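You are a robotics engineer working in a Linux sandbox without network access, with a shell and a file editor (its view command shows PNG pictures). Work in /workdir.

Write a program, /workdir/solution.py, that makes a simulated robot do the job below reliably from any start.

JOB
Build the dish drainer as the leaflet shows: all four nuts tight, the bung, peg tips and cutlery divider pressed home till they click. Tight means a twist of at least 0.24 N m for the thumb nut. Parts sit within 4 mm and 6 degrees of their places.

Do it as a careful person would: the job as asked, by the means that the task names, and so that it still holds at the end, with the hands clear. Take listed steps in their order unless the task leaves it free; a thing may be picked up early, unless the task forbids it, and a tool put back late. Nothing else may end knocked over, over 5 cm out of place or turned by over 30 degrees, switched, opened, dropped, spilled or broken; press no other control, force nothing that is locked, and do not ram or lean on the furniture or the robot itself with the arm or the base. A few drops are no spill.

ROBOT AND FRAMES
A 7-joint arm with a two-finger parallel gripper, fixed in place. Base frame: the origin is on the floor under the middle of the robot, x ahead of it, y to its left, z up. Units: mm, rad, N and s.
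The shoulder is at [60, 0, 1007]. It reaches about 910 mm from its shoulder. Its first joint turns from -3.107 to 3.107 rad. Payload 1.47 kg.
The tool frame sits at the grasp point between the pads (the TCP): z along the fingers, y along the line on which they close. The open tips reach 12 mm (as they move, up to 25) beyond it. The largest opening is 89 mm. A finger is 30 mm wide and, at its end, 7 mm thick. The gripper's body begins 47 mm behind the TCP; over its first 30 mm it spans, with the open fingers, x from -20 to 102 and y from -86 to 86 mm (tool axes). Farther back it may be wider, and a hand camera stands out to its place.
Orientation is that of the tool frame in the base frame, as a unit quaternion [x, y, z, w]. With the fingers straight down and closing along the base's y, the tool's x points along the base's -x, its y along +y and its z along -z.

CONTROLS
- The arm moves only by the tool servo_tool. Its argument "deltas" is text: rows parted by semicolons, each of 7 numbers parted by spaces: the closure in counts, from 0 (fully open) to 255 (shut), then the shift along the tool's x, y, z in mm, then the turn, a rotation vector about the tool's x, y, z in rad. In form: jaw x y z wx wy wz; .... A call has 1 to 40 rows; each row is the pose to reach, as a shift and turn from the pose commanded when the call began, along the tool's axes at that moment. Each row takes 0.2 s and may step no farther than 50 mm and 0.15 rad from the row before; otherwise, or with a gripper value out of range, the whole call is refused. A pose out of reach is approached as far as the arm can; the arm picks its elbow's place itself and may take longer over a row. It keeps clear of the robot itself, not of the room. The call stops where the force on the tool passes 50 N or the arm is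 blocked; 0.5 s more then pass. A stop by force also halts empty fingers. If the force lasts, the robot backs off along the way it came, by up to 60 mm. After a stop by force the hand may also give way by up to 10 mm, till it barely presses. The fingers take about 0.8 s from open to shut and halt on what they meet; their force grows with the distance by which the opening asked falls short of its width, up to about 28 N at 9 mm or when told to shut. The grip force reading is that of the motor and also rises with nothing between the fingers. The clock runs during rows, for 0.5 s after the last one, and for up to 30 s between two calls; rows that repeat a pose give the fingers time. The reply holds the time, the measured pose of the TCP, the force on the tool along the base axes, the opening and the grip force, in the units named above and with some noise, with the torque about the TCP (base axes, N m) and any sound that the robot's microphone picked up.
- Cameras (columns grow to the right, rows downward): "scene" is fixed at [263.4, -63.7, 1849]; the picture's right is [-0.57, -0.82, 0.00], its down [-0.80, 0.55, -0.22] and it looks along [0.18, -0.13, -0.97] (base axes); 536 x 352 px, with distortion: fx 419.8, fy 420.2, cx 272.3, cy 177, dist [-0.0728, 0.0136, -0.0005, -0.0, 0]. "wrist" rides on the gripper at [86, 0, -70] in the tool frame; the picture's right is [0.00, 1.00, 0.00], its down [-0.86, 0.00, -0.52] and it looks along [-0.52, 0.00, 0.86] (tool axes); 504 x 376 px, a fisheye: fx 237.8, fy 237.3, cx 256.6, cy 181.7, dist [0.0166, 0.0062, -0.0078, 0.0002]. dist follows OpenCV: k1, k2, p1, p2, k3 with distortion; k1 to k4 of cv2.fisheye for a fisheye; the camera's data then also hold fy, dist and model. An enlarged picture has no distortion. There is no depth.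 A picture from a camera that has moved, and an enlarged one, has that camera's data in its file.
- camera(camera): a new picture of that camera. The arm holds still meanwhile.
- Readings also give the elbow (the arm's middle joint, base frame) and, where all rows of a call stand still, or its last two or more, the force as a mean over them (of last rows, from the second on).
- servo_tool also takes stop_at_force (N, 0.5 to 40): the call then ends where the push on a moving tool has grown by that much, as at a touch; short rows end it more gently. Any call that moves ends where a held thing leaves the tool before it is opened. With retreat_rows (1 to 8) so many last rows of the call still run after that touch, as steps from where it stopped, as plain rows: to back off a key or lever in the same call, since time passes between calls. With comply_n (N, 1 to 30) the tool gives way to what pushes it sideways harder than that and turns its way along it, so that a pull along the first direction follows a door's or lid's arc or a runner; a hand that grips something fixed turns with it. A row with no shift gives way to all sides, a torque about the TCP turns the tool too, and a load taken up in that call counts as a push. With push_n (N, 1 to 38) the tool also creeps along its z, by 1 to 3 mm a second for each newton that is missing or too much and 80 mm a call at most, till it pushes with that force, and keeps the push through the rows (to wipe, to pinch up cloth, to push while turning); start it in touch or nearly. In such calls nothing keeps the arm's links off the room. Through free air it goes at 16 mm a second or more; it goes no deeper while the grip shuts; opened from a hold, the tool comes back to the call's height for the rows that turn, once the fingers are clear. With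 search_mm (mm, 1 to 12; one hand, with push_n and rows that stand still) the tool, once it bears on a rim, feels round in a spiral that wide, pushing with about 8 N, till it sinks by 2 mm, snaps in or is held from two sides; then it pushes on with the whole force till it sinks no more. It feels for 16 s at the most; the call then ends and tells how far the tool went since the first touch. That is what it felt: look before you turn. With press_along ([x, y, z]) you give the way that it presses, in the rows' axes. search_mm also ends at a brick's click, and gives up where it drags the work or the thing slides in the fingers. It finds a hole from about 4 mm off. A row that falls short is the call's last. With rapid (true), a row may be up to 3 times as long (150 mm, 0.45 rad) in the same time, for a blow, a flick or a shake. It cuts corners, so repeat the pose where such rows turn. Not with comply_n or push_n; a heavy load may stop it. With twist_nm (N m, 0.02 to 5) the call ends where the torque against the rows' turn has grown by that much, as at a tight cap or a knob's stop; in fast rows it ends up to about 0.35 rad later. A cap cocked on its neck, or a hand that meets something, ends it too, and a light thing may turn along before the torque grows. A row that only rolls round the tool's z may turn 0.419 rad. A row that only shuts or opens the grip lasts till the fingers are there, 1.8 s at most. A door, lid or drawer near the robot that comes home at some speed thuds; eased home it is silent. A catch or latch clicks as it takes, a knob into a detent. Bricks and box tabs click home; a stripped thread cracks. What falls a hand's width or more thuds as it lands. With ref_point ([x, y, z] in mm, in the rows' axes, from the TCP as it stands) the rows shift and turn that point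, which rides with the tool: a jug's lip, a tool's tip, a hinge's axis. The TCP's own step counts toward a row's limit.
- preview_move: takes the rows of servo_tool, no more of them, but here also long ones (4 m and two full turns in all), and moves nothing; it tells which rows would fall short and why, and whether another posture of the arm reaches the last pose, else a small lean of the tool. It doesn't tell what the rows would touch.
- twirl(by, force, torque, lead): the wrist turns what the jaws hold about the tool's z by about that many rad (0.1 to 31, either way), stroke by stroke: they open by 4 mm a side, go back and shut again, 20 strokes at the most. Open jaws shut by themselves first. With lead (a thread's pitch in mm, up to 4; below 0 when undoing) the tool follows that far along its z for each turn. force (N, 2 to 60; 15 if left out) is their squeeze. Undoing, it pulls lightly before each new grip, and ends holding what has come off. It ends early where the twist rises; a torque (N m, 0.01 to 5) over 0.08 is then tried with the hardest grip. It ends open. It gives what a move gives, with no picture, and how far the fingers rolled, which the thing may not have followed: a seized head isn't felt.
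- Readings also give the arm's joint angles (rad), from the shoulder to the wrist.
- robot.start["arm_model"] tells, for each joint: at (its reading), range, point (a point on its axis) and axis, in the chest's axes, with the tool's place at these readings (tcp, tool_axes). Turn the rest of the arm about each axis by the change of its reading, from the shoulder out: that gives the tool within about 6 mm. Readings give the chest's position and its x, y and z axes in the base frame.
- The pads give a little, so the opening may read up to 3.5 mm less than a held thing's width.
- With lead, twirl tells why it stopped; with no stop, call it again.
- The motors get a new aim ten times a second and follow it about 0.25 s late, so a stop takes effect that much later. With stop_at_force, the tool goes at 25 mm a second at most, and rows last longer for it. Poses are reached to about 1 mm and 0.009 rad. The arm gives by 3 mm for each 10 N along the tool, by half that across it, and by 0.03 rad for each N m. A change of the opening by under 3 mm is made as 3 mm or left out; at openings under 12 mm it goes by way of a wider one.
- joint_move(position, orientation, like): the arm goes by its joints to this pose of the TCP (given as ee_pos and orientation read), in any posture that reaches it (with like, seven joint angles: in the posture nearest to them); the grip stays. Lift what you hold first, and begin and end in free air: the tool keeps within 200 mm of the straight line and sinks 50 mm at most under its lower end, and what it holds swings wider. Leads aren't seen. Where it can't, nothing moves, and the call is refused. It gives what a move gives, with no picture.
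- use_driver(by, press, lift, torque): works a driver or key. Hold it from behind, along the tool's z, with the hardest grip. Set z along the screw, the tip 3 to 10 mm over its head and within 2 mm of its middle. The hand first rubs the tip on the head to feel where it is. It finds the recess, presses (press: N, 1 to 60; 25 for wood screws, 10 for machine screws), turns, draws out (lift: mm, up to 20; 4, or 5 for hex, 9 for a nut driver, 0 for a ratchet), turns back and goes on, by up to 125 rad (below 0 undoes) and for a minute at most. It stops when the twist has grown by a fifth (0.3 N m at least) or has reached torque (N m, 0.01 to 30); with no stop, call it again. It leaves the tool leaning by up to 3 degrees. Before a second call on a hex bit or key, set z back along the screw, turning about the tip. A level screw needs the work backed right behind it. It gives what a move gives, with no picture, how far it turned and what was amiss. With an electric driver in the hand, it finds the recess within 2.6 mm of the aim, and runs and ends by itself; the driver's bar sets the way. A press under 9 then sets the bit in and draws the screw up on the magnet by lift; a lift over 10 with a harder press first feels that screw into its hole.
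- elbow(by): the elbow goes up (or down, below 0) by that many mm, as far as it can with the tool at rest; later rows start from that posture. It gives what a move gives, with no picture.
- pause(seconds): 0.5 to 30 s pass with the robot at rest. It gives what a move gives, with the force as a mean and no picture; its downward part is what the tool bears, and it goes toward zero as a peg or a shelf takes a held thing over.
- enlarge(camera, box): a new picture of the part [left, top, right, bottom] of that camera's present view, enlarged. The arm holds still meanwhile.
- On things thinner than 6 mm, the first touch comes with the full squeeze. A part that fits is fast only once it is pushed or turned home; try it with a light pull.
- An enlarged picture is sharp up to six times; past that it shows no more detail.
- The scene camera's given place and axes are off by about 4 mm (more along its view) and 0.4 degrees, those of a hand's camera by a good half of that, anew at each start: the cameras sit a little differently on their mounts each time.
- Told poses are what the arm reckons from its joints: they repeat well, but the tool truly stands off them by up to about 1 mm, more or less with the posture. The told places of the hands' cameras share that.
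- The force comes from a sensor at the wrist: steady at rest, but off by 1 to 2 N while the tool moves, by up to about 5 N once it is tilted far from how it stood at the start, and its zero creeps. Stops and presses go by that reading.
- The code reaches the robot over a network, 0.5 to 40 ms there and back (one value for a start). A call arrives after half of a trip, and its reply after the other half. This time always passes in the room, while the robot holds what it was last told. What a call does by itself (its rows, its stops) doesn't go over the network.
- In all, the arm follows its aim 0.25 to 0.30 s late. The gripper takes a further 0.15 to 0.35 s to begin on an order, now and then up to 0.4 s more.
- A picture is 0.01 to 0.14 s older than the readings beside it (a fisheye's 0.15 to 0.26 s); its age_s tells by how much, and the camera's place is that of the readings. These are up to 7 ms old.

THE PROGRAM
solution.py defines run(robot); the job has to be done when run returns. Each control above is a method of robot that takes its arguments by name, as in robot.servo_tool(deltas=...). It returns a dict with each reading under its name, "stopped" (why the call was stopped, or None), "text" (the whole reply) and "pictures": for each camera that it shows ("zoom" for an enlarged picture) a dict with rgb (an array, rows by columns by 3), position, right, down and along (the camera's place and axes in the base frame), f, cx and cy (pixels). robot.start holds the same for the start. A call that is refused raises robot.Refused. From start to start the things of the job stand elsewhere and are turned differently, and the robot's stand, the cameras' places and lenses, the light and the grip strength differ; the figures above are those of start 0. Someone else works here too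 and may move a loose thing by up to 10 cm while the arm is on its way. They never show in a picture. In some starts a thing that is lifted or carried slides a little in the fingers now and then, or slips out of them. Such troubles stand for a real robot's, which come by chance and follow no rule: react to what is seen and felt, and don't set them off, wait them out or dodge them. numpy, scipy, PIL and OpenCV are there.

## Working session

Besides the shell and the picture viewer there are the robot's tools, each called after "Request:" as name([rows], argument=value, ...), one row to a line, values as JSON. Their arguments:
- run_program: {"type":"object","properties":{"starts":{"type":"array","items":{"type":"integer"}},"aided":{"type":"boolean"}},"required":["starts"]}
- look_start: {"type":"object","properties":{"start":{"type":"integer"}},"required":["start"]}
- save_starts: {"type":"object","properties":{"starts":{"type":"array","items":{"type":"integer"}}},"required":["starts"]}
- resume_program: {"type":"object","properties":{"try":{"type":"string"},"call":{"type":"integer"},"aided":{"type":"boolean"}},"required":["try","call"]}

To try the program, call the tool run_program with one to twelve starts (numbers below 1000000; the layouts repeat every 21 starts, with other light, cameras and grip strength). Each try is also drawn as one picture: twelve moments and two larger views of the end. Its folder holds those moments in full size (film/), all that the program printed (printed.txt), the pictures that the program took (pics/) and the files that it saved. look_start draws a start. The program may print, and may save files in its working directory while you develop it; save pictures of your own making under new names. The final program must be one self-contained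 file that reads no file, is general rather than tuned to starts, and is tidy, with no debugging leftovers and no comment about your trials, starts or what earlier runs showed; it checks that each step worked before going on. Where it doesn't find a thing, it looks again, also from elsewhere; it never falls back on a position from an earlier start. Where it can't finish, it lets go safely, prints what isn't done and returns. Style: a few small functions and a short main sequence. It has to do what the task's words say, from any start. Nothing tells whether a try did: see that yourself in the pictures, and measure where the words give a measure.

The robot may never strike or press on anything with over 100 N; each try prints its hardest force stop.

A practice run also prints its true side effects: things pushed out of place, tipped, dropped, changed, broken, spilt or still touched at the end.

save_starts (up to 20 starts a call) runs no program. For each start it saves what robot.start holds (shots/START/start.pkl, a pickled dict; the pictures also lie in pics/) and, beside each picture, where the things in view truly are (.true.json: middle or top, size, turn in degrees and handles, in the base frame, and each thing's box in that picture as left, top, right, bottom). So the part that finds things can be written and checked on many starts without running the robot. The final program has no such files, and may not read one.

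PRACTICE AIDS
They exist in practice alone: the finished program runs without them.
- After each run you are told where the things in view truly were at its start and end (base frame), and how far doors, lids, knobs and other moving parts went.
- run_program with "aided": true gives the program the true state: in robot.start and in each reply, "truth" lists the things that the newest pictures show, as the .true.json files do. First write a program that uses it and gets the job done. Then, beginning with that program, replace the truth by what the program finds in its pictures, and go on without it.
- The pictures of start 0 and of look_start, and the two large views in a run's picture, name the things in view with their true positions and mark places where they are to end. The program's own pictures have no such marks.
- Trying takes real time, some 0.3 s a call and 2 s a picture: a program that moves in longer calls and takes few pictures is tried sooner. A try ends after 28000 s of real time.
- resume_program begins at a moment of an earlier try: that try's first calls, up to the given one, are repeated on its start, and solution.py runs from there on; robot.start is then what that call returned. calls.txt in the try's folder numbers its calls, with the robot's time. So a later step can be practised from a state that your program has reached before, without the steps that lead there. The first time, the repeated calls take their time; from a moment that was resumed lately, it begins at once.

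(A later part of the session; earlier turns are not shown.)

```bash
cd /workdir; ls; wc -l src/*.py; cat dev/mk.sh; cat dev/hooks.py; ls runs | tail -30
```

```text
dev
pics
runs
shots
solution.py
src
start0
  230 src/a_geom.py
  183 src/b_view.py
  109 src/c_kit.py
   83 src/d_spot.py
  198 src/e_arm.py
  278 src/f_bench.py
  162 src/g_pick.py
  287 src/h_place.py
 1530 total
#!/bin/bash
# usage: mk.sh [experiment file]  (dev build with hooks)
cd /workdir; cat src/*.py $1 dev/hooks.py > solution.py; python3 -m py_compile solution.py && rm -rf __pycache__

# ======== dev hooks
import pickle, time, os, sys, traceback
np.set_printoptions(precision=2,suppress=True,linewidth=170)
_out=open('out.txt','w'); _n=[0]; _log=[]; _t=[0.]; _calls=[0]
os.makedirs('fits',exist_ok=True)
def P(*x): print('[%d %.0f]'%(_calls[0],_t[0]),*x,file=_out,flush=True)
def _overlay(view,items,text=''):
    im=(255*(view.rgb[:,:,::-1]/255.)**0.7).astype(np.uint8).copy()
    for k,(sh,po) in enumerate(items):
        p,w,_=seen_outline(view,sh,po)
        for u in view.project(apply(po,p)):
            cv2.circle(im,(int(u[0]*16),int(u[1]*16)),8,[(0,0,255),(0,255,255),(255,0,255),(0,255,0)][k%4],-1,cv2.LINE_AA,4)
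    cv2.putText(im,text,(3,14),0,0.45,(0,255,255),1)
    return im
def SNAP(view,items=(),text=''):
    _n[0]+=1; cv2.imwrite('fits/%03d.jpg'%_n[0],_overlay(view,items,'%d %s'%(_n[0],text))); return _n[0]
def _name(shape): return next((k for k,v in globals().items() if isinstance(v,Kind) and v.shape is shape),'TIP' if sys._getframe(2).f_code.co_name=='sight_held' else '?')
_fit=fit
def fit(views,shape,expected,spread,reach,*a,**k):
    t=time.process_time(); score,pose=_fit(views,shape,expected,spread,reach,*a,**k); t=time.process_time()-t
    who=sys._getframe(1).f_code.co_name
    if who not in('<genexpr>','find','<listcomp>'):
        ids=[SNAP(v,[(shape,pose)],'%s %s %.2f'%(who,_name(shape),score)) for v in views]
        P('   fit',who,_name(shape),ids,'%.2f'%score,'at',pose[:3,3],'d',pose[:3,3]-expected[:3,3],np.degrees(to_twist(inv(expected)@pose)[3:]),'%.1fs'%t)
        if DUMP: pickle.dump(([(dict(rgb=v.rgb,focal=v.focal,centre=v.centre,lens=v.lens,pose=v.pose)) for v in views],_name(shape),expected,pose,_last[0]),open('fits/%03d.pkl'%ids[0],'wb'))
    return score,pose
DUMP=True; _last=[None]
class Rec:
    def __init__(s,r): s._r=r; s.start=r.start; s.Refused=r.Refused
    def __getattr__(s,name):
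        def f(**k):
            _calls[0]+=1; r=getattr(s._r,name)(**k)
            if 'ee_pos' in r:
                _t[0]=r['t']; _last[0]={a:r[a] for a in('ee_pos','orientation','grip_width')}
                o={a:b for a,b in k.items() if a!='deltas'}
                extra=[l for l in r['text'].split('\n') if l.split(':')[0] not in('t','ee_pos','orientation','force','torque','grip_width','grasp_force','joint angles','elbow','chest position','chest axes',"joints allow a turn about the tool's z of",'mean force','')]
                d=k.get('deltas','').split(';')
                P('  ',name[:5],*([len(d),' '.join('%.3g'%float(v) for v in d[-1].split())] if d[0] else []),o or '','>',*r['ee_pos'],'F',*r['force'],'T',r['torque'][2],'w',r['grip_width'],'J'+','.join('%.1f'%a for a in r['joint angles']),*extra)
            return r
        return f
def SCENE(robot,point,w=60,text=''):
    p=robot.start['pictures']['scene']; v=View(dict(p,model=None),told_pose(p)); u=v.project(np.array(point,float)); h=w*2/3
    u=np.clip(u,(w/2,h/2),v.size-(w/2,h/2)); z=robot.enlarge(camera='scene',box=[int(a) for a in(u[0]-w/2,u[1]-h/2,u[0]+w/2,u[1]+h/2)])['pictures']['zoom']
    return SNAP(View(z,told_pose(z)),[],text)
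_run=run
def run(robot):
    try: _run(Rec(robot))
    except BaseException:
        P(traceback.format_exc()); raise
    finally: P('end')
_KINDS={v.name:v for v in list(globals().values()) if isinstance(v,Kind)}
def SAVE(b,tag):
    T=lambda t:t and (t.kind.name,t.pose)
    pickle.dump(dict(mount=b.arm.mount,told=b.arm.told_mount,lens=b.arm.lens,jaw=b.arm.jaw,aim=b.arm.aim,level=b.level,base=T(b.base),holder=T(b.holder),leaflet=T(b.leaflet),held=T(b.held),
        loose=[T(t) for t in b.loose],built=[T(t) for t in b.built],origin=b.origin,call=_calls[0],scene=_scene[0]),open('state_%d.pkl'%_calls[0],'wb')); P('STATE',tag)
_scene=[None]
def LOAD(robot,path):
    d=pickle.load(open(path,'rb')); robot.start=dict(robot.start,pictures=dict(wrist=d['lens'],scene=d['scene'])); b=Bench(robot); a=b.arm; _scene[0]=d['scene']
    T=lambda t:t and Thing(_KINDS[t[0]],t[1])
    a.mount,a.told_mount,a.jaw,a.aim,a.still=d['mount'],d['told'],d['jaw'],d['aim'],False; b.level=d['level']; b.origin=d.get('origin'); _calls[0]=d['call']
    b.base,b.holder,b.leaflet,b.held=T(d['base']),T(d['holder']),T(d['leaflet']),T(d['held']); b.loose=[T(t) for t in d['loose']]; b.built=[T(t) for t in d['built']]
    return b
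_run2=run
def run(robot):
    _scene[0]=robot.start.get('pictures',{}).get('scene'); _run2(robot)

def print(*x,**k):
    if k: __builtins__['print'](*x,**k) if isinstance(__builtins__,dict) else __builtins__.print(*x,**k)
    else: P('PRINT',*x); sys.stdout.write(' '.join(map(str,x))+'\n')
_B=[None]
def _wrap(name,after=None):
    f=globals()[name]
    def g(*a,**k):
        t=time.process_time()
        if name=='build': SAVE(a[0],'step %d %s'%(PLAN.index(a[1]),a[1].kind.name))
        r=f(*a,**k)
        if after: after(r,time.process_time()-t,*a)
        return r
    globals()[name]=g
def _stock(r,t,b,views,*a):
    P('   stock gone',[(g.kind.name,g.pose[:2,3].round().tolist()) for g in r],'lack',[k.name for k in LOOSE if b.lacking(k)],[SNAP(v,[(p.kind.shape,p.pose) for p in b.things() if p.kind in LOOSE or p.kind in(LEAFLET,HOLDER)],'stock') for v in views],'%.1fs'%t)
def _insert(r,t,b,step,seat,*a):
    e=to_twist(inv(seat)@b.arm.tool@b.held.pose); P('   inserted',step.kind.name,e[:3],np.degrees(e[3:]))
_wrap('build'); _wrap('take_stock',_stock); _wrap('insert',_insert)
_wrap('choose',lambda r,t,*a:P('   chose',r[0].kind.name,r[0].pose[:3,3].round(),'polar',to_polar(r[0].pose@r[1])[[1,3,4,5]],'at',r[1][:3,3].round(),'%.1fs'%t))
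_wrap('final_twist',lambda r,t,*a:P('   TWIST %.2f'%r))
_wrap('calibrate',lambda r,t,b:P('   CAL level %.1f'%b.level,to_twist(inv(b.arm.told_mount)@b.arm.mount)*[1,1,1,57,57,57],'leaflet',b.leaflet and b.leaflet.pose[:2,3]))
009_start1
010_start1
011_start1
012_start1
013_start1
014_start1
015_start2
015_start3
016_start2
017_start3
018_start0
018_start4
018_start5
018_start6
018_start7
018_start8
019_start8
020_start10
020_start12
020_start13
020_start14
020_start15
020_start16
020_start17
020_start18
020_start5
020_start7
020_start8
020_start9
021_start16
```

```bash
cd /workdir; cat src/a*.py src/b*.py
```

```text
"""Builds the dish drainer: bung, rails, nuts, hoops, pegs, peg tips, cup and divider."""
import copy
import itertools
import re
from dataclasses import dataclass

import cv2
import numpy as np
from numpy.linalg import inv
from scipy.optimize import least_squares
from scipy.spatial import cKDTree
from scipy.spatial.transform import Rotation

# ---------------------------------------------------------------- poses (4 x 4, mm and rad)

UP = np.array([0.0, 0.0, 1.0])
SAME = np.eye(4)


def first(entry):
    return entry[0]


def unit(v):
    return v / (np.linalg.norm(v, axis=-1, keepdims=True) + 1e-12)


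def wrap(angle, period=2 * np.pi):
    return (angle + period / 2) % period - period / 2


def frame(axes, origin):
    pose = np.eye(4)
    pose[:3, :3], pose[:3, 3] = axes, origin
    return pose


def shift(x=0.0, y=0.0, z=0.0):
    return frame(np.eye(3), (x, y, z))


def turn(x=0.0, y=0.0, z=0.0):
    return frame(Rotation.from_rotvec([x, y, z]).as_matrix(), 0)


def from_twist(twist):
    return frame(Rotation.from_rotvec(twist[3:]).as_matrix(), twist[:3])


def to_twist(pose):
    return np.r_[pose[:3, 3], Rotation.from_matrix(pose[:3, :3]).as_rotvec()]


def apply(pose, points):
    return np.asarray(points, float) @ pose[:3, :3].T + pose[:3, 3]


def heading(pose):
    return np.arctan2(pose[1, 0], pose[0, 0])


def lean(pose):
    return np.arccos(np.clip(pose[2, 2], -1, 1))


def apart(a, b):
    """Level distance between two poses."""
    return np.linalg.norm(a[:2, 3] - b[:2, 3])


def along(corners, step):
    """Evenly spaced points on a polyline, with their directions."""
    corners = np.asarray(corners, float)
    run = np.r_[0, np.cumsum(np.linalg.norm(np.diff(corners, axis=0), axis=1))]
    count = max(2, int(run[-1] / step))
    at = (np.arange(count) + 0.5) * run[-1] / count
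    piece = np.clip(np.searchsorted(run, at) - 1, 0, len(corners) - 2)
    way = unit(corners[piece + 1] - corners[piece])
    return corners[piece] + way * (at - run[piece])[:, None], way


def circle(radius, z, step, centre=(0, 0)):
    angle = np.linspace(0, 2 * np.pi, max(12, int(2 * np.pi * radius / step)), endpoint=False)
    c, s = np.cos(angle), np.sin(angle)
    return np.c_[centre[0] + radius * c, centre[1] + radius * s, 0 * c + z], np.c_[-s, c, 0 * c]


def joined(curves):
    return tuple(np.concatenate(part) for part in zip(*curves))


# ---------------------------------------------------------------- solids and their outlines

class Solid:
    """A body that lies within the box from low to high."""

    def hides(self, eye, points):
        """Which points it hides from the eye."""
        ray = unit(eye - points) + 1e-9
        a, b = (self.low - points) / ray, (self.high - points) / ray
        enter = np.maximum(np.minimum(a, b).max(1), 0.6)
        leave = np.minimum(np.maximum(a, b).min(1), np.linalg.norm(eye - points, axis=1))
        hidden = enter < leave
        if hidden.any():
            stages = enter[hidden, None] + (leave - enter)[hidden, None] * np.linspace(0, 1, 48) ** 1.5
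            hidden[hidden] = self.inside(points[hidden, None] + ray[hidden, None] * stages[..., None]).any(1)
        return hidden


class Turned(Solid):
    """A solid of revolution about z, from an anticlockwise outline of (radius, z) corners."""

    def __init__(self, *profile):
        self.profile = np.array(profile, float)
        side = unit(np.roll(self.profile, -1, axis=0) - self.profile)
        self.normals = np.c_[side[:, 1], -side[:, 0]]
        radius, top = self.profile.max(0)
        self.low, self.high = np.array([-radius, -radius, self.profile[:, 1].min()]), np.array([radius, radius, top])
        cells = np.round((self.profile - [0, self.low[2] - 1]) * 10).astype(np.int32)
        section = cv2.fillPoly(np.zeros(cells.max(0)[::-1] + 10, np.uint8), [cells], 1)
        self.section = cv2.erode(section, np.ones((5, 5), np.uint8)) > 0

    def inside(self, p):
        rows, cols = self.section.shape
        row = np.clip((p[..., 2] - self.low[2] + 1) * 10 + 0.5, 0, rows - 1).astype(int)
        col = np.clip(np.hypot(p[..., 0], p[..., 1]) * 10 + 0.5, 0, cols - 1).astype(int)
        return self.section[row, col]

    def cloud(self):
        rings = np.r_[self.profile, along(self.profile, 10)[0]]
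        return np.vstack([circle(r, z, 6)[0] for r, z in rings])

    def outline(self, eye, step):
        curves, out, azimuth = [], np.hypot(eye[0], eye[1]), np.arctan2(eye[1], eye[0])
        for i, (r, z) in enumerate(self.profile):
            before, after = self.normals[i - 1], self.normals[i]
            if r > 0:
                points, ways = circle(r, z, step)
                toward = points[:, :2] @ eye[:2] / r - r
                faces = [n[0] * toward + n[1] * (eye[2] - z) > 0 for n in (before, after)]
                sharp = before[0] * after[1] - before[1] * after[0] > 0.4
                keep = faces[0] | faces[1] if sharp else faces[0] ^ faces[1]
                curves.append((points[keep], ways[keep]))
            ends = np.array([(r, z), self.profile[(i + 1) % len(self.profile)]])
            graze = after[0] * r + after[1] * (z - eye[2])
            if after[0] > 0.1 and abs(graze) < after[0] * out:
                for angle in azimuth + np.array([-1, 1]) * np.arccos(graze / (after[0] * out)):
                    line = np.c_[np.outer(ends[:, 0], [np.cos(angle), np.sin(angle)]), ends[:, 1]]
                    curves.append(along(line, step))
        return joined(curves)


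class Block(Solid):
    """A box between two corners, with upright bores of (x, radius) on its middle line."""

    def __init__(self, a, b, bores=()):
        self.low, self.high, self.bores = np.minimum(a, b).astype(float), np.maximum(a, b).astype(float), bores

    def inside(self, p):
        return ((p > self.low + 0.2) & (p < self.high - 0.2)).all(-1)

    def distance(self, p):
        """How far points lie outside the box; below 0 inside."""
        beyond = np.maximum(self.low - p, p - self.high)
        return np.linalg.norm(np.maximum(beyond, 0), axis=1) + np.minimum(beyond.max(1), 0)

    def cloud(self):
        lines = [np.linspace(a, b, 2 + int((b - a) / 10)) for a, b in zip(self.low[:2], self.high[:2])]
        return np.stack(np.meshgrid(*lines, [self.low[2], self.high[2]]), -1).reshape(-1, 3)

    def outline(self, eye, step):
        corners = np.array(list(itertools.product(*zip(self.low, self.high))))
        edges = [along([a, b], step) for a, b in itertools.combinations(corners, 2) if np.count_nonzero(a != b) == 1]
        face = self.high[2] if eye[2] > self.low[2] else self.low[2]
        return joined(edges + [circle(r, face, step / 3, (x, 0)) for x, r in self.bores])


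class Wire(Solid):
    """A round wire along a polyline."""

    def __init__(self, path, radius):
        self.path, self.radius = np.array(path, float), radius
        self.low, self.high = self.path.min(0) - radius, self.path.max(0) + radius
        self.core = cKDTree(along(path, radius / 4)[0])

    def inside(self, p):
        return np.isfinite(self.core.query(p, distance_upper_bound=self.radius - 0.2)[0])

    def cloud(self):
        points = along(self.path, 8)[0]
        return np.vstack([points + self.radius * way for way in np.r_[np.eye(3), -np.eye(3)[:2]]])

    def outline(self, eye, step):
        points, ways = along(self.path, step)
        across = np.cross(ways, unit(points - eye))
        clear = np.linalg.norm(across, axis=1) > 0.1
        points, ways, across = points[clear], ways[clear], unit(across[clear]) * self.radius
        return joined([(points + across, ways), (points - across, ways)])


class Rim(Wire):
    """The rounded upper edge of a tray, anticlockwise; its far sides stand out against the blue table."""

    def hides(self, eye, points):
        return np.zeros(len(points), bool)

    def outline(self, eye, step):
        points, ways = along(self.path, 0.7 * step)
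        far = (np.cross(ways, UP) * (points - eye)).sum(1) > 0
        return (points + self.radius * unit(np.cross(points - eye, ways)))[far], ways[far]


class Shape:
    """Solids at their poses, with the spacing of their outlines' points."""

    def __init__(self, solids, step):
        self.solids = [entry if isinstance(entry, tuple) else (entry, SAME) for entry in solids]
        self.step = step
        self.cloud = np.vstack([apply(at, solid.cloud()) for solid, at in self.solids])

    def placed(self, pose):
        return [(solid, pose @ at) for solid, at in self.solids]

    def outline(self, eye):
        """The points of its edges as seen from eye, hidden ones too; their directions; which are on a rim."""
        curves = [(solid, at) + solid.outline(apply(inv(at), eye), self.step) for solid, at in self.solids]
        return joined([(apply(at, points), ways @ at[:3, :3].T, np.full(len(points), isinstance(solid, Rim)))
                       for solid, at, points, ways in curves])


# ---------------------------------------------------------------- pictures and fitting

TONES = np.float32([[1 / 3, 1 / 3, 1 / 3], [0.8, 0, -0.8], [-0.6, 1.2, -0.6]])  # brightness and two hues


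class View:
    """A picture with its camera's pose, and the placed solids that block its sight."""

    def __init__(self, picture, pose, covers=()):
        self.rgb, self.pose, self.eye, self.covers = picture["rgb"], pose, pose[:3, 3], list(covers)
        self.focal = np.array([picture["f"], picture.get("fy", picture["f"])])
        self.lens = np.r_[picture["dist"][::-1], 1] if picture.get("model") == "fisheye" else None
        self.centre = np.array([picture["cx"], picture["cy"]]) - (0 if self.lens is None else 0.5)
        self.size = np.array(self.rgb.shape[1::-1])
        self.cache = {}

    def behind(self, covers):
        view = copy.copy(self)
        view.covers = self.covers + list(covers)
        return view

    def project(self, points):
        p = apply(inv(self.pose), points)
        out = np.hypot(p[..., :1], p[..., 1:2]) + 1e-9
        if self.lens is None:
            r = np.minimum(out / np.maximum(p[..., 2:], 1e-3), 50)
        else:
            angle = np.arctan2(out, p[..., 2:])
            r = angle * np.polyval(self.lens, np.minimum(angle, 1.3) ** 2)
        return p[..., :2] / out * r * self.focal + self.centre

    def shows(self, points, margin=3):
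        """Which points lie in the picture and are not covered."""
        points = np.atleast_2d(points)
        pixels = self.project(points)
        seen = ((pixels >= margin) & (pixels < self.size - 1 - margin)).all(1)
        if self.lens is not None:
            seen &= np.linalg.norm(pixels - self.centre, axis=1) < self.size[0] / 2 - 6
        for solid, at in self.covers:
            seen[seen] = ~solid.hides(apply(inv(at), self.eye), apply(inv(at), points[seen]))
        return seen

    def scale(self, point):
        """Pixels per mm at a point."""
        across = unit(np.cross(point - self.eye, self.pose[:3, 1]))
        return float(np.linalg.norm(self.project(point + across) - self.project(point)))

    def smooth(self, blur):
        if blur not in self.cache:
            self.cache[blur] = cv2.GaussianBlur(self.rgb.astype(np.float32), (0, 0), blur) + 12
        return self.cache[blur]

    def edges(self, blur):
        """Edge directions as doubled angles; length 1 at a clear edge, 0 where there is none."""
        if ("edges", blur) not in self.cache:
            dy, dx = np.gradient(np.log(self.smooth(blur)) @ TONES.T * blur, axis=(0, 1))
            power = (dx * dx + dy * dy).sum(2)
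            floor = 0.012 ** 2 + 2 * np.median(power)
            self.cache["edges", blur] = ((dx + 1j * dy) ** 2).sum(2) / (power + floor)
        return self.cache["edges", blur]


def told_pose(picture):
    axes = np.array([picture["right"], picture["down"], picture["along"]]).T
    return frame(Rotation.from_matrix(axes).as_matrix(), picture["position"])


def sample(image, pixels):
    pixels = pixels.astype(np.float32)
    return cv2.remap(image, pixels[..., 0], pixels[..., 1], cv2.INTER_LINEAR, borderMode=cv2.BORDER_REPLICATE)


def seen_outline(view, shape, pose):
    outline = shape.outline(apply(inv(pose), view.eye))
    seen = view.behind(shape.placed(pose)).shows(apply(pose, outline[0]))
    return [column[seen] for column in outline]


def drawn(view, pose, points, ways):
    """Where outline points fall in a picture, and the outline's normals there."""
    pixels = view.project(apply(pose, points))
    way = unit(view.project(apply(pose, points + 0.1 * ways)) - pixels)
    return pixels, np.c_[way[:, 1], -way[:, 0]]


def agreement(view, pixels, normals, blur):
    """How well an outline lies on the picture's edges: 1 at best."""
    at = np.round(pixels).astype(int)
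    inside = ((at >= 0) & (at < view.size)).all(-1)
    at = np.clip(at, 0, view.size - 1)
    doubled = (normals[:, 0] - 1j * normals[:, 1]) ** 2
    return ((view.edges(blur)[at[..., 1], at[..., 0]] * doubled).real * inside).mean(-1)


def match(views, shape, pose):
    """How well the shape at this pose agrees with the pictures: about 0.7 if it is there, 0 if not."""
    total, count = 0.0, 0
    for view in views:
        points, ways, _ = seen_outline(view, shape, pose)
        if len(points):
            total += len(points) * agreement(view, *drawn(view, pose, points, ways), 1.4)
            count += len(points)
    return total / max(count, 30)


def slide(view, shape, pose, reach, plane):
    """The best score and pose within reach (mm) of a pose, moving along the two rows of plane."""
    points, ways, _ = seen_outline(view, shape, pose)
    if len(points) < 12:
        return -1.0, pose
    thin = slice(None, None, 1 + len(points) // 400)
    pixels, normals = drawn(view, pose, points[thin], ways[thin])
    gain = np.array([view.project(apply(pose, points[thin]) + axis) - pixels for axis in plane])
    scale = np.median(np.linalg.norm(gain, axis=2).max(0))
    pace = float(np.clip(np.round(reach * scale / 20), 1, 4))
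    count = np.ceil(reach * scale / pace)
    line = np.arange(-count, count + 1) * pace / scale
    moves = np.stack(np.meshgrid(line, line), -1).reshape(-1, 2)
    moves = moves[np.linalg.norm(moves, axis=1) <= reach]
    scores = agreement(view, pixels + np.tensordot(moves, gain, 1), normals, 1.0 + 0.5 * pace)
    return scores.max(), shift(*(moves[scores.argmax()] @ plane)) @ pose


def nearest_edges(view, pixels, normals, rim, span):
    """For each outline pixel: how far along its normal an edge lies, and how clear it is (0 to 1)."""
    line = np.arange(-span - 1, span + 1.01, 0.5)
    colours = sample(view.smooth(1.0), pixels[:, None] + normals[:, None] * line[:, None])
    tones = colours / colours.mean(1, keepdims=True) @ TONES.T
    change = tones[:, 2:] - tones[:, :-2]
    reddening = colours[:, 2:] - colours[:, :-2]
    reddening = (reddening[..., 0] - 0.75 * reddening[..., 2]) / colours.mean((1, 2))[:, None]
    slope = np.where(rim[:, None], np.maximum(reddening - 0.03, 0), np.linalg.norm(change, axis=2))
    left, mid, right = slope[:, :-2], slope[:, 1:-1], slope[:, 2:]
    clear = mid ** 2 / (mid ** 2 + 0.025 ** 2) * ((mid >= left) & (mid > right))
    best = np.arange(len(mid)), (clear * np.exp(-(line[2:-2] / span) ** 2)).argmax(1)
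    bend = np.minimum((left - 2 * mid + right)[best], -1e-6)
    return line[2:-2][best[1]] + np.clip(0.25 * (left - right)[best] / bend, -0.25, 0.25), clear[best]


def refine(views, shape, pose, expected, spread, about, spans=(8, 6, 5, 4, 3, 2.5, 2, 2)):
    """Pulls a pose onto the pictures' edges. It may differ from `expected` by about `spread`
    (three shifts and three turns, in the frame `about`)."""
    spread = np.maximum(spread, 1e-5)
    twist = to_twist(inv(about) @ pose @ inv(expected) @ about)
    for k, span in enumerate(spans):
        if k % 3 == 0:
            outlines = [[view] + seen_outline(view, shape, pose) for view in views]
        rows, gaps, weights = [], [], []
        for view, points, ways, rim in outlines:
            if len(points) < 6:
                continue
            pixels, normals = drawn(view, pose, points, ways)
            gap, clear = nearest_edges(view, pixels, normals, rim, span)
            places = apply(pose, points)
            gain = np.stack([((view.project(places + 0.1 * axis) - pixels) * normals).sum(1) * 10
                             for axis in about[:3, :3].T], 1)
            rows.append(np.c_[gain, np.cross(apply(inv(about), places) - twist[:3], gain)])
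            gaps.append(gap)
            weights.append(clear * np.where(rim, 3, 1))
        if not rows:
            break
        rows, gaps, weights = np.vstack(rows), np.concatenate(gaps), np.concatenate(weights)
        weights *= 60 / max(len(gaps), 60)
        step = np.zeros(6)
        for _ in range(4):
            weight = weights / (1 + ((gaps - rows @ step) / (0.35 * span)) ** 2)
            step = np.linalg.solve(rows.T @ (rows * weight[:, None]) + np.diag(spread ** -2.0),
                                   rows.T @ (gaps * weight) - twist / spread ** 2)
        twist = twist + step
        pose = about @ from_twist(twist) @ inv(about) @ expected
    return pose


def fit(views, shape, expected, spread, reach, about=None, guesses=None, plane=np.eye(3)[:2]):
    """The score and pose of a shape near where it is expected: each guess is slid over the first
    picture, and the best are refined on all."""
    about = expected if about is None else about
    slid = [slide(views[0], shape, guess, reach, plane) for guess in guesses or [expected]]
    slid.sort(key=first, reverse=True)
    poses = [refine(views, shape, pose, expected, spread, about) for _, pose in slid[:2]]
    return max(((match(views, shape, pose), pose) for pose in poses), key=first)
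```

```bash
cd /workdir; cat src/c*.py src/d*.py src/e*.py
```

```text
# ---------------------------------------------------------------- the kit (z from each thing's underside)

@dataclass(eq=False)
class Kind:
    name: str
    shape: Shape
    marks: list  # (tone, points, weight): where its colour is to be seen, and where not
    period: float = 0.0  # the turn after which it looks the same; 0 if it is round
    width: float = 0.0  # where it is gripped
    tips: float = 0.0  # the height of the fingertips on it


def rounded(x, y, radius, z):
    """A rectangle with round corners, from its half sides."""
    angle = (np.linspace(0, 1, 7) + np.arange(4)[:, None]).ravel() * np.pi / 2
    corner = np.repeat([(1, 1), (-1, 1), (-1, -1), (1, -1)], 7, axis=0) * (x - radius, y - radius)
    path = np.c_[corner + radius * np.c_[np.cos(angle), np.sin(angle)], 0 * angle + z]
    return np.r_[path, path[:1]]


def patch(tone, z, inner, outer):
    """Marks for a colour that is seen on one loop (half sides and corner radius) and not on a wider one."""
    return [(tone, along(rounded(*loop, z), 4)[0], weight) for loop, weight in ((inner, 1.0), (outer, -1.0))]


def strip(tone, left, right, y, z, weight):
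    return tone, along([(left, y, z), (right, y, z)], 4)[0], weight


def tube(bore, mouth, outer, top):
    return Turned((bore, FLOOR), (outer, FLOOR), (outer, top), (mouth, top), (bore, top - mouth + bore))


def hoop_shape():
    bend = np.linspace(0, np.pi / 2, 8)
    wire = Wire(np.r_[[(45, 0, 14)], np.c_[23 + 22 * np.cos(bend), 0 * bend, 73 + 22 * np.sin(bend)], [(19, 0, 95)]], 2.9)
    foot = Turned((0, 0), (2.5, 0), (3.5, 1), (3.5, 14), (0, 14))
    sleeve = Turned((0, -19), (4.6, -19), (6.1, -17), (6.1, 17), (4.6, 19), (0, 19))
    return Shape([wire, (wire, turn(z=np.pi)), (foot, shift(45)), (foot, shift(-45)),
                  (sleeve, shift(z=95) @ turn(y=np.pi / 2))], 1.5)


FLOOR = 13.0
STUDS = [(x, y) for y in (12, -78) for x in (-120, 120)]
SOCKETS = [(x, 75) for x in (-118, -46, 26)]
RING, DRAIN = (106, 75), (18, -33)
HOLES = (-72, -36, 0, 36, 72)
STUD = Turned((0, FLOOR), (4, FLOOR), (4, 39.5), (3, 42), (0, 42))
STUD_END = Turned((0, 0), (4, 0), (4, 8.5), (3, 11), (0, 11))
RING_TUBE, DRAIN_TUBE, SOCKET_TUBE = tube(29.3, 31.4, 33.5, 22), tube(8.7, 10.3, 15, 20), tube(7.3, 8.9, 13, 35)
BAR = Block((-21.4, -1.5, 2), (21.4, 1.5, 16))

BASE = Kind("base", Shape([Rim(rounded(153.2, 113.2, 14.7, 18.2), 1.8), (RING_TUBE, shift(*RING)),
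                           (DRAIN_TUBE, shift(*DRAIN))] + [(STUD, shift(*at)) for at in STUDS]
                          + [(SOCKET_TUBE, shift(*at)) for at in SOCKETS], 1.5),
            patch("white", 18, (145, 105, 10), (165, 125, 20)), np.pi)
LEAFLET = Kind("leaflet", Shape([(Block((-210, 0, -1), (210, 300, 1)), turn(x=np.pi / 3))], 6),
               [strip("white", -200, 200, 0.58 * z, z, 0.3) for z in (12, 80, 150)]
               + [strip("table", -200, 200, -10, 0, 0.5), strip("table", -200, 200, 46, 80, -0.5)]
               + [strip("white", x, x + 20, 0.58 * z, z, -0.15) for x in (-240, 220) for z in (12, 80)], 2 * np.pi)
HOLDER = Kind("holder", Shape([Block((-95, -95, 0), (95, 95, 20))], 3),
              patch("brown", 20, (87, 87, 4), (106, 106, 4)), np.pi / 2)
BUNG = Kind("bung", Shape([Turned((0, 0), (7.25, 0), (8.5, 1.5), (8.5, 6), (13, 6), (13, 9), (6, 9), (7.5, 24), (6, 26),
                                  (0, 26))], 0.8),
            patch("black", 12, (7, 7, 7), (23, 23, 23)), width=15, tips=10)
RAIL = Kind("rail", Shape([Block((-135, -12, 0), (135, 12, 18), [(x, 4) for x in HOLES + (-120, 120)])], 3),
            patch("bamboo", 16, (128, 7, 2), (146, 22, 2)), np.pi, width=24, tips=3.5)
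NUT = Kind("nut", Shape([Turned((4.2, 0), (8.8, 0), (8.8, 4.2), (12.85, 4.2), (12.85, 16.1), (4.2, 16.1))], 0.8),
           patch("amber", 14, (8.5, 8.5, 8.5), (22, 22, 22)), width=25.7, tips=3.5)
HOOP = Kind("hoop", hoop_shape(), [], np.pi, width=12.2, tips=72)
PEG = Kind("peg", Shape([Turned((0, 0), (6, 0), (7, 1), (7, 105), (5, 105), (5, 113.5), (3.7, 115), (0, 115))], 1),
           [], width=14, tips=78)
TIP = Kind("tip", Shape([Turned((0, 0), (10.4, 0), (10.4, 10.5), (9.4, 16.8), (5.5, 20.9), (0, 20.9))], 0.8),
           patch("teal", 12, (6, 6, 6), (21, 21, 21)), width=21, tips=2.5)
CUP = Kind("cup", Shape([Turned((0, 0), (28.3, 0), (28.3, 100), (25.7, 100), (25.7, 3), (0, 3))], 2),
           patch("teal", 98, (25, 25, 25), (38, 38, 38)) + [("teal", circle(22, 4, 4)[0], 0.3)], width=56.6, tips=68)
DIVIDER = Kind("divider", Shape([Turned((21.4, 0), (24.5, 0), (24.5, 6.7), (29, 6.7), (29, 16.8), (21.4, 16.8)),
                                 BAR, (BAR, turn(z=np.pi / 2))], 1.5),
               patch("white", 15, (25, 25, 25), (39, 39, 39)), np.pi / 2, width=58, tips=7)

LOOSE = (RAIL, CUP, DIVIDER, NUT, BUNG, TIP)  # what lies on the table, the largest first
SLOTS = [(HOOP, shift(x, -25, 4) @ turn(z=np.pi / 2)) for x in HOLES] + [(PEG, shift(x, 75, 4)) for x in (-60, 0, 60)]


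@dataclass(eq=False)
class Step:
    kind: Kind
    seat: np.ndarray  # in the base's frame
    host: Shape  # what the part goes onto, in the seat's frame
    entry: float  # the height over the seat at which it can first meet its host
    entered: float  # below this height it has found its way in


def host(solids, z, step=0.8):
    return Shape([(solid, shift(z=z) @ at) for solid, at in Shape(solids, step).solids], step)


RAIL_PAIR = [(Block((-135, -12, 0), (135, 12, 18), [(0, 4)]), shift(x) @ turn(z=np.pi / 2)) for x in (-45, 45)]
PLAN = ([Step(BUNG, shift(*DRAIN, 14), host([DRAIN_TUBE], -14), 6, 4.5)]
        + [Step(RAIL, shift(0, y, FLOOR), None, 29, 4) for y in (12, -78)]
        + [Step(NUT, shift(*at, 31), host([STUD_END], 0), 11, 7) for at in STUDS]
        + [Step(HOOP, shift(x, -33, FLOOR) @ turn(z=np.pi / 2), host(RAIL_PAIR, 0, 2), 18, 4) for x in HOLES]
        + [Step(PEG, shift(*at, FLOOR), host([SOCKET_TUBE], -FLOOR), 22, 4) for at in SOCKETS]
        + [Step(TIP, shift(*at, 118), host(PEG.shape.solids, -105), 10, 8.5) for at in SOCKETS]
        + [Step(CUP, shift(*RING, FLOOR), host([RING_TUBE], -FLOOR, 1.5), 9, 3.5),
           Step(DIVIDER, shift(*RING, 106.3), host(CUP.shape.solids, -93.3, 1.5), 6.7, 4)])
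CLICKING = (BUNG, TIP, DIVIDER)


# ---------------------------------------------------------------- spotting things by their colours

# Log brightness, redness and greenness against the table's own.
PALETTE = {"table": (-0.1, 0.05, 0), "black": (-1.0, 0.5, 0), "amber": (-0.35, 1.75, 0.36), "white": (0.5, 0.58, 0.02),
           "bamboo": (0.14, 1.1, 0.09), "brown": (-0.46, 1.23, 0.05), "teal": (-0.45, -0.4, 0.42)}
CELL = 4.0


def tones_of(view):
    """For each pixel, the number of its colour in the palette; -1 where the view is covered."""
    logs = np.log(cv2.GaussianBlur(view.rgb.astype(np.float32), (0, 0), 0.8) + 4)
    blue = np.where(logs.mean(2) > 3, logs[..., 2] - logs[..., 0], -1)
    relative = logs - np.median(logs[blue > np.percentile(blue, 92)], axis=0)
    colours = relative @ np.array([(1 / 3, 1 / 3, 1 / 3), (1, 0, -1), (-0.5, 1, -0.5)]).T
    tones = np.argmin([np.linalg.norm((colours - tone) * (0.6, 1, 2), axis=2) for tone in PALETTE.values()], axis=0)
    tones = tones.astype(np.int16)
    light = (40 * logs.mean(2)).astype(np.uint8)
    shaded = (tones == list(PALETTE).index("black")) & (light > cv2.medianBlur(light, 51) - 16.0)
    tones[shaded] = list(PALETTE).index("table")
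    for solid, at in view.covers:
        cv2.fillConvexPoly(tones, cv2.convexHull(view.project(apply(at, solid.cloud())).astype(np.int32)), -1)
    rows, cols = np.indices(tones.shape)
    tones[np.hypot(cols - view.centre[0], rows - view.centre[1]) > view.size[0] / 2 - 6] = -1
    return tones


class Survey:
    """The colours that some views show over a square of the table, height by height."""

    def __init__(self, views, middle, radius):
        self.views, self.tones, self.layers = views, [tones_of(view) for view in views], {}
        line = np.arange(-radius, radius + 1, CELL)
        self.cells = np.stack(np.broadcast_arrays(line[None], line[:, None], 0.0), -1) + middle

    def layer(self, tone, z):
        """The share of the views that show this colour at this height; steep views count most."""
        if (tone, z) not in self.layers:
            points = self.cells + z * UP
            seen = np.array([cv2.remap(tones, view.project(points).astype(np.float32), None, cv2.INTER_NEAREST,
                                       borderValue=-1) for view, tones in zip(self.views, self.tones)])
            weights = np.array([unit(view.eye - points)[..., 2] ** 6 for view in self.views]) * (seen >= 0)
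            share = (weights * (seen == list(PALETTE).index(tone))).sum(0) / (weights.sum(0) + 1e-3)
            self.layers[tone, z] = share.astype(np.float32)
        return self.layers[tone, z]

    def scores(self, marks, yaw):
        total = 0
        for tone, points, weight in marks:
            cells = np.round(apply(turn(z=yaw), points)[:, 1::-1] / CELL).astype(int)
            half = np.abs(cells).max()
            kernel = np.zeros((2 * half + 1, 2 * half + 1), np.float32)
            np.add.at(kernel, tuple((cells + half).T), weight / len(cells))
            total += cv2.filter2D(self.layer(tone, points[0, 2]), -1, kernel, borderType=cv2.BORDER_CONSTANT)
        return total

    def peaks(self, kind, count, yaws):
        """The poses that suit a kind's marks best, with their scores."""
        maps = np.array([cv2.GaussianBlur(self.scores(kind.marks, yaw), (0, 0), 0.7) for yaw in yaws])
        best, found = maps.max(0), []
        while len(found) < count and best.max() > 0.3:
            row, col = np.unravel_index(best.argmax(), best.shape)
            pose = shift(*self.cells[row, col]) @ turn(z=yaws[maps[:, row, col].argmax()])
            found.append((best[row, col], pose))
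            extent = np.abs(kind.shape.cloud[:, :2]).max(0)
            best[(np.abs(apply(inv(pose), self.cells)[..., :2]) < extent * 1.5).all(-1)] = 0
        return found

    def find(self, kind, count=1, yaws=None):
        """Poses at which both the colours and the edges suit a kind, the best first."""
        if yaws is None:
            yaws = np.arange(0, kind.period, 0.075) if kind.shape.cloud[:, 0].max() > 50 else [0.0]
        found = []
        for colour, pose in self.peaks(kind, count + 2, yaws):
            views = sorted(self.views, key=lambda view: -view.shows(apply(pose, kind.shape.cloud[::5])).mean()
                           * view.scale(pose[:3, 3]))[:2]
            turns = {BASE: (0, np.pi), DIVIDER: np.arange(0, np.pi / 2, 0.2)}.get(kind, (0,))
            spread = (10, 10, 0, 0, 0, 0.1 * bool(kind.period))
            score, pose = max((fit(views, kind.shape, pose @ turn(z=yaw), spread, 10) for yaw in turns), key=first)
            if score > 0.25 and score + colour > 0.85 and all(apart(pose, other) > 10 for _, other in found):
                found.append((score + colour, pose))
        return [pose for _, pose in sorted(found, key=first, reverse=True)[:count]]


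# ---------------------------------------------------------------- the arm

SHOULDER = np.array([60.0, 0.0, 1007.0])
WIDEST = 88.8


class Trouble(Exception):
    """A step did not work."""


def tips_beyond(width):
    """How far the fingertips lie beyond the TCP at an opening."""
    return np.interp(width, [0, 14, 26, 61, 89], [24.5, 25, 25, 21, 12])


def hand_blocks(width):
    """The fingers, knuckles and palm in the tool frame."""
    tip, inner = tips_beyond(width), width / 2
    parts = [(15, 7, tip - 20, tip), (15, 12, tip - 50, tip - 20), (20, 42, -85, tip - 46)]
    return [Block((-x, side * inner, low), (x, side * (inner + thick), high))
            for side in (1, -1) for x, thick, low, high in parts] + [Block((-38, -65, -130), (38, 65, -62))]


CAMERA = Block((20, -18, -250), (108, 18, -60))


def downward(yaw, pitch=0.0, roll=0.0):
    """Fingers down, the camera's side toward yaw; a pitch leans the fingers toward that side."""
    return turn(z=yaw) @ turn(x=np.pi) @ turn(y=pitch) @ turn(x=roll)


def bearing(point):
    return np.arctan2(point[1] - SHOULDER[1], point[0] - SHOULDER[0])


def to_polar(tool):
    """A tool pose as bearing, radius, height, the wrist's turn, and its lean."""
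    azimuth, yaw = bearing(tool[:3, 3]), heading(tool)
    return np.r_[azimuth, apart(tool, shift(*SHOULDER)), tool[2, 3], wrap(azimuth - yaw),
                 to_twist(inv(downward(yaw)) @ tool)[3:]]


def from_polar(polar):
    azimuth, radius, z, wrist = polar[:4]
    place = shift(SHOULDER[0] + radius * np.cos(azimuth), SHOULDER[1] + radius * np.sin(azimuth), z)
    return place @ downward(azimuth - wrist) @ turn(*polar[4:])


def wrist_of(tool):
    """The arm's last two bends for a pose: behind the hand, and at the end of the forearm."""
    flange, axis = apply(tool, (0, 0, -247)), tool[:3, 2]
    inward = SHOULDER - flange
    return flange, flange + 76 * unit(inward - axis * (inward @ axis))


def stretch(tool):
    """The distance from shoulder to wrist that a pose needs; the arm has 140 to 650 mm."""
    return np.linalg.norm(wrist_of(tool)[1] - SHOULDER)


def within_reach(tool, limit=625):
    """The pose, drawn toward the robot as far as it takes to be reached."""
    polar = to_polar(tool)
    while stretch(from_polar(polar)) > limit and polar[1] > 300:
        polar[1] -= 5
    return from_polar(polar)


def arc(start, goal, pace=45.0, wrist=0.0):
    """Poses from start to goal that swing round the robot and keep the wrist off its stop."""
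    a, b = to_polar(start), to_polar(goal)
    a[3] = wrist + wrap(a[3] - wrist)
    change = b - a
    length = np.linalg.norm([change[0] * max(a[1], b[1]), change[1], change[2]])
    angle = np.linalg.norm(np.r_[change[0] - change[3], change[4:]])
    count = int(np.ceil(max(length / pace, angle / 0.125, 0.01)))
    return [from_polar(a + change * share) for share in np.arange(1, count + 1) / count]


def descent(height, goal):
    """Poses from a height straight down to a goal, as nearly over it as the arm reaches."""
    drop = height - goal[2, 3]
    return [within_reach(shift(z=z) @ goal, 640) for z in np.linspace(drop, 0, 2 + int(abs(drop) / 28))[1:-1]] + [goal]


class Arm:
    """The robot, with its latest readings and the place of its hand camera."""

    def __init__(self, robot):
        self.robot, self.now, self.jaw, self.still = robot, robot.start, 0, True
        self.lens = robot.start["pictures"]["wrist"]
        self.told_mount = self.mount = inv(self.tool) @ told_pose(self.lens)
        self.sounds = []
        self.aim = self.tool  # the pose last commanded, which the tool only reaches to about 1 mm

    @property
    def tool(self):
        return frame(Rotation.from_quat(self.now["orientation"]).as_matrix(), self.now["ee_pos"])

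    @property
    def width(self):
        return self.now["grip_width"]

    @property
    def fingertips(self):
        return self.tool @ shift(z=tips_beyond(self.width))

    @property
    def joints(self):
        return self.now["joint angles"]

    def call(self, name, **arguments):
        try:
            self.now = getattr(self.robot, name)(**arguments)
        except self.robot.Refused as reason:
            raise Trouble(f"{name} was refused: {reason}") from reason
        self.still = name == "pause"
        self.sounds += re.findall(r"heard: (\w+)", self.now["text"])
        off = to_twist(inv(self.aim) @ self.tool)
        astray = np.abs(off[:3]).max() > 2 or np.abs(off[3:]).max() > 0.015
        if self.halted or "push_n" in arguments or (astray and name != "servo_tool"):
            self.aim = self.tool
        elif self.still:
            self.aim = self.aim @ from_twist(0.3 * off)
        return self.now

    @property
    def halted(self):
        return bool(self.now["stopped"]) or "out of reach" in self.now["text"]

    def rest(self):
        if not self.still:
            self.call("pause", seconds=0.5)

    def aim_jaw(self, width):
        self.jaw = int(np.clip(round((WIDEST - width) / 0.349), 0, 255)) if width else 255

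    def rows(self, twists, **options):
        """Runs rows from the pose last commanded; False if the arm stopped or fell short."""
        deltas = ";".join(f"{self.jaw} " + " ".join(f"{value:.4f}" for value in twist) for twist in twists)
        self.aim = self.aim @ from_twist(twists[-1])
        self.call("servo_tool", deltas=deltas, **options)
        return not self.halted

    def follow(self, poses, **options):
        return all(self.rows([to_twist(inv(self.aim) @ pose) for pose in poses[i:i + 40]], **options)
                   for i in range(0, len(poses), 40))

    def move(self, goal, pace=40.0, **options):
        """Goes straight to a pose, by pace mm a row."""
        start = self.aim
        twist = to_twist(inv(start) @ goal)
        count = int(np.ceil(max(np.linalg.norm(twist[:3]) / pace, np.linalg.norm(twist[3:]) / 0.12, 0.01)))
        return self.follow([start @ from_twist(twist * (i + 1) / count) for i in range(count)], **options)

    def settle(self, goal):
        """Goes to a pose and takes out what is left, in the steps of 1 mm and half a degree that the arm makes."""
        self.move(goal)
        off = np.round(goal[:2, 3] - self.tool[:2, 3])
        spin = np.radians(0.5 * np.round(np.degrees(wrap(heading(goal) - heading(self.tool))) / 0.5))
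        if (off.any() or spin) and not self.halted:
            self.move(frame((turn(z=spin) @ goal)[:3, :3], goal[:3, 3] + np.r_[off, 0]))

    def lift(self, height, pace=40.0, **options):
        return self.move(shift(z=height) @ self.aim, pace, **options)

    def roll(self, angle, pace=0.41, lead=0.0, **options):
        """Turns the hand about its own axis, following a thread of this lead."""
        count = max(1, int(np.ceil(abs(angle) / pace)))
        twist = np.array([0, 0, lead * angle / (2 * np.pi), 0, 0, angle])
        return self.rows([twist * (i + 1) / count for i in range(count)], **options)

    def grip(self, width):
        self.aim_jaw(width)
        self.rows([np.zeros(6)])

    def view(self, picture):
        tool = self.tool
        error = tool @ self.mount @ inv(tool @ self.told_mount)
        pose = frame(error[:3, :3] @ told_pose(picture)[:3, :3], (tool @ self.mount)[:3, 3])
        return View(picture, pose, [(block, tool) for block in hand_blocks(self.width)])

    def look(self):
        self.rest()
        return self.view(self.robot.camera(camera="wrist")["pictures"]["wrist"])

    def zoom(self, points, margin=8.0):
        """An enlarged picture of some points and of margin mm round them."""
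        self.rest()
        whole = View(self.lens, self.tool @ self.mount)
        pixels = np.clip(whole.project(points), 0, whole.size)
        low, high = pixels.min(0), pixels.max(0)
        side = int(np.clip((high - low).max() + 2 * margin * whole.scale(points.mean(0)), 84, 300))
        corner = np.clip((low + high - side) / 2, 0, whole.size - side).astype(int)
        box = [int(value) for value in np.r_[corner, corner + side]]
        return self.view(self.robot.enlarge(camera="wrist", box=box)["pictures"]["zoom"])
```

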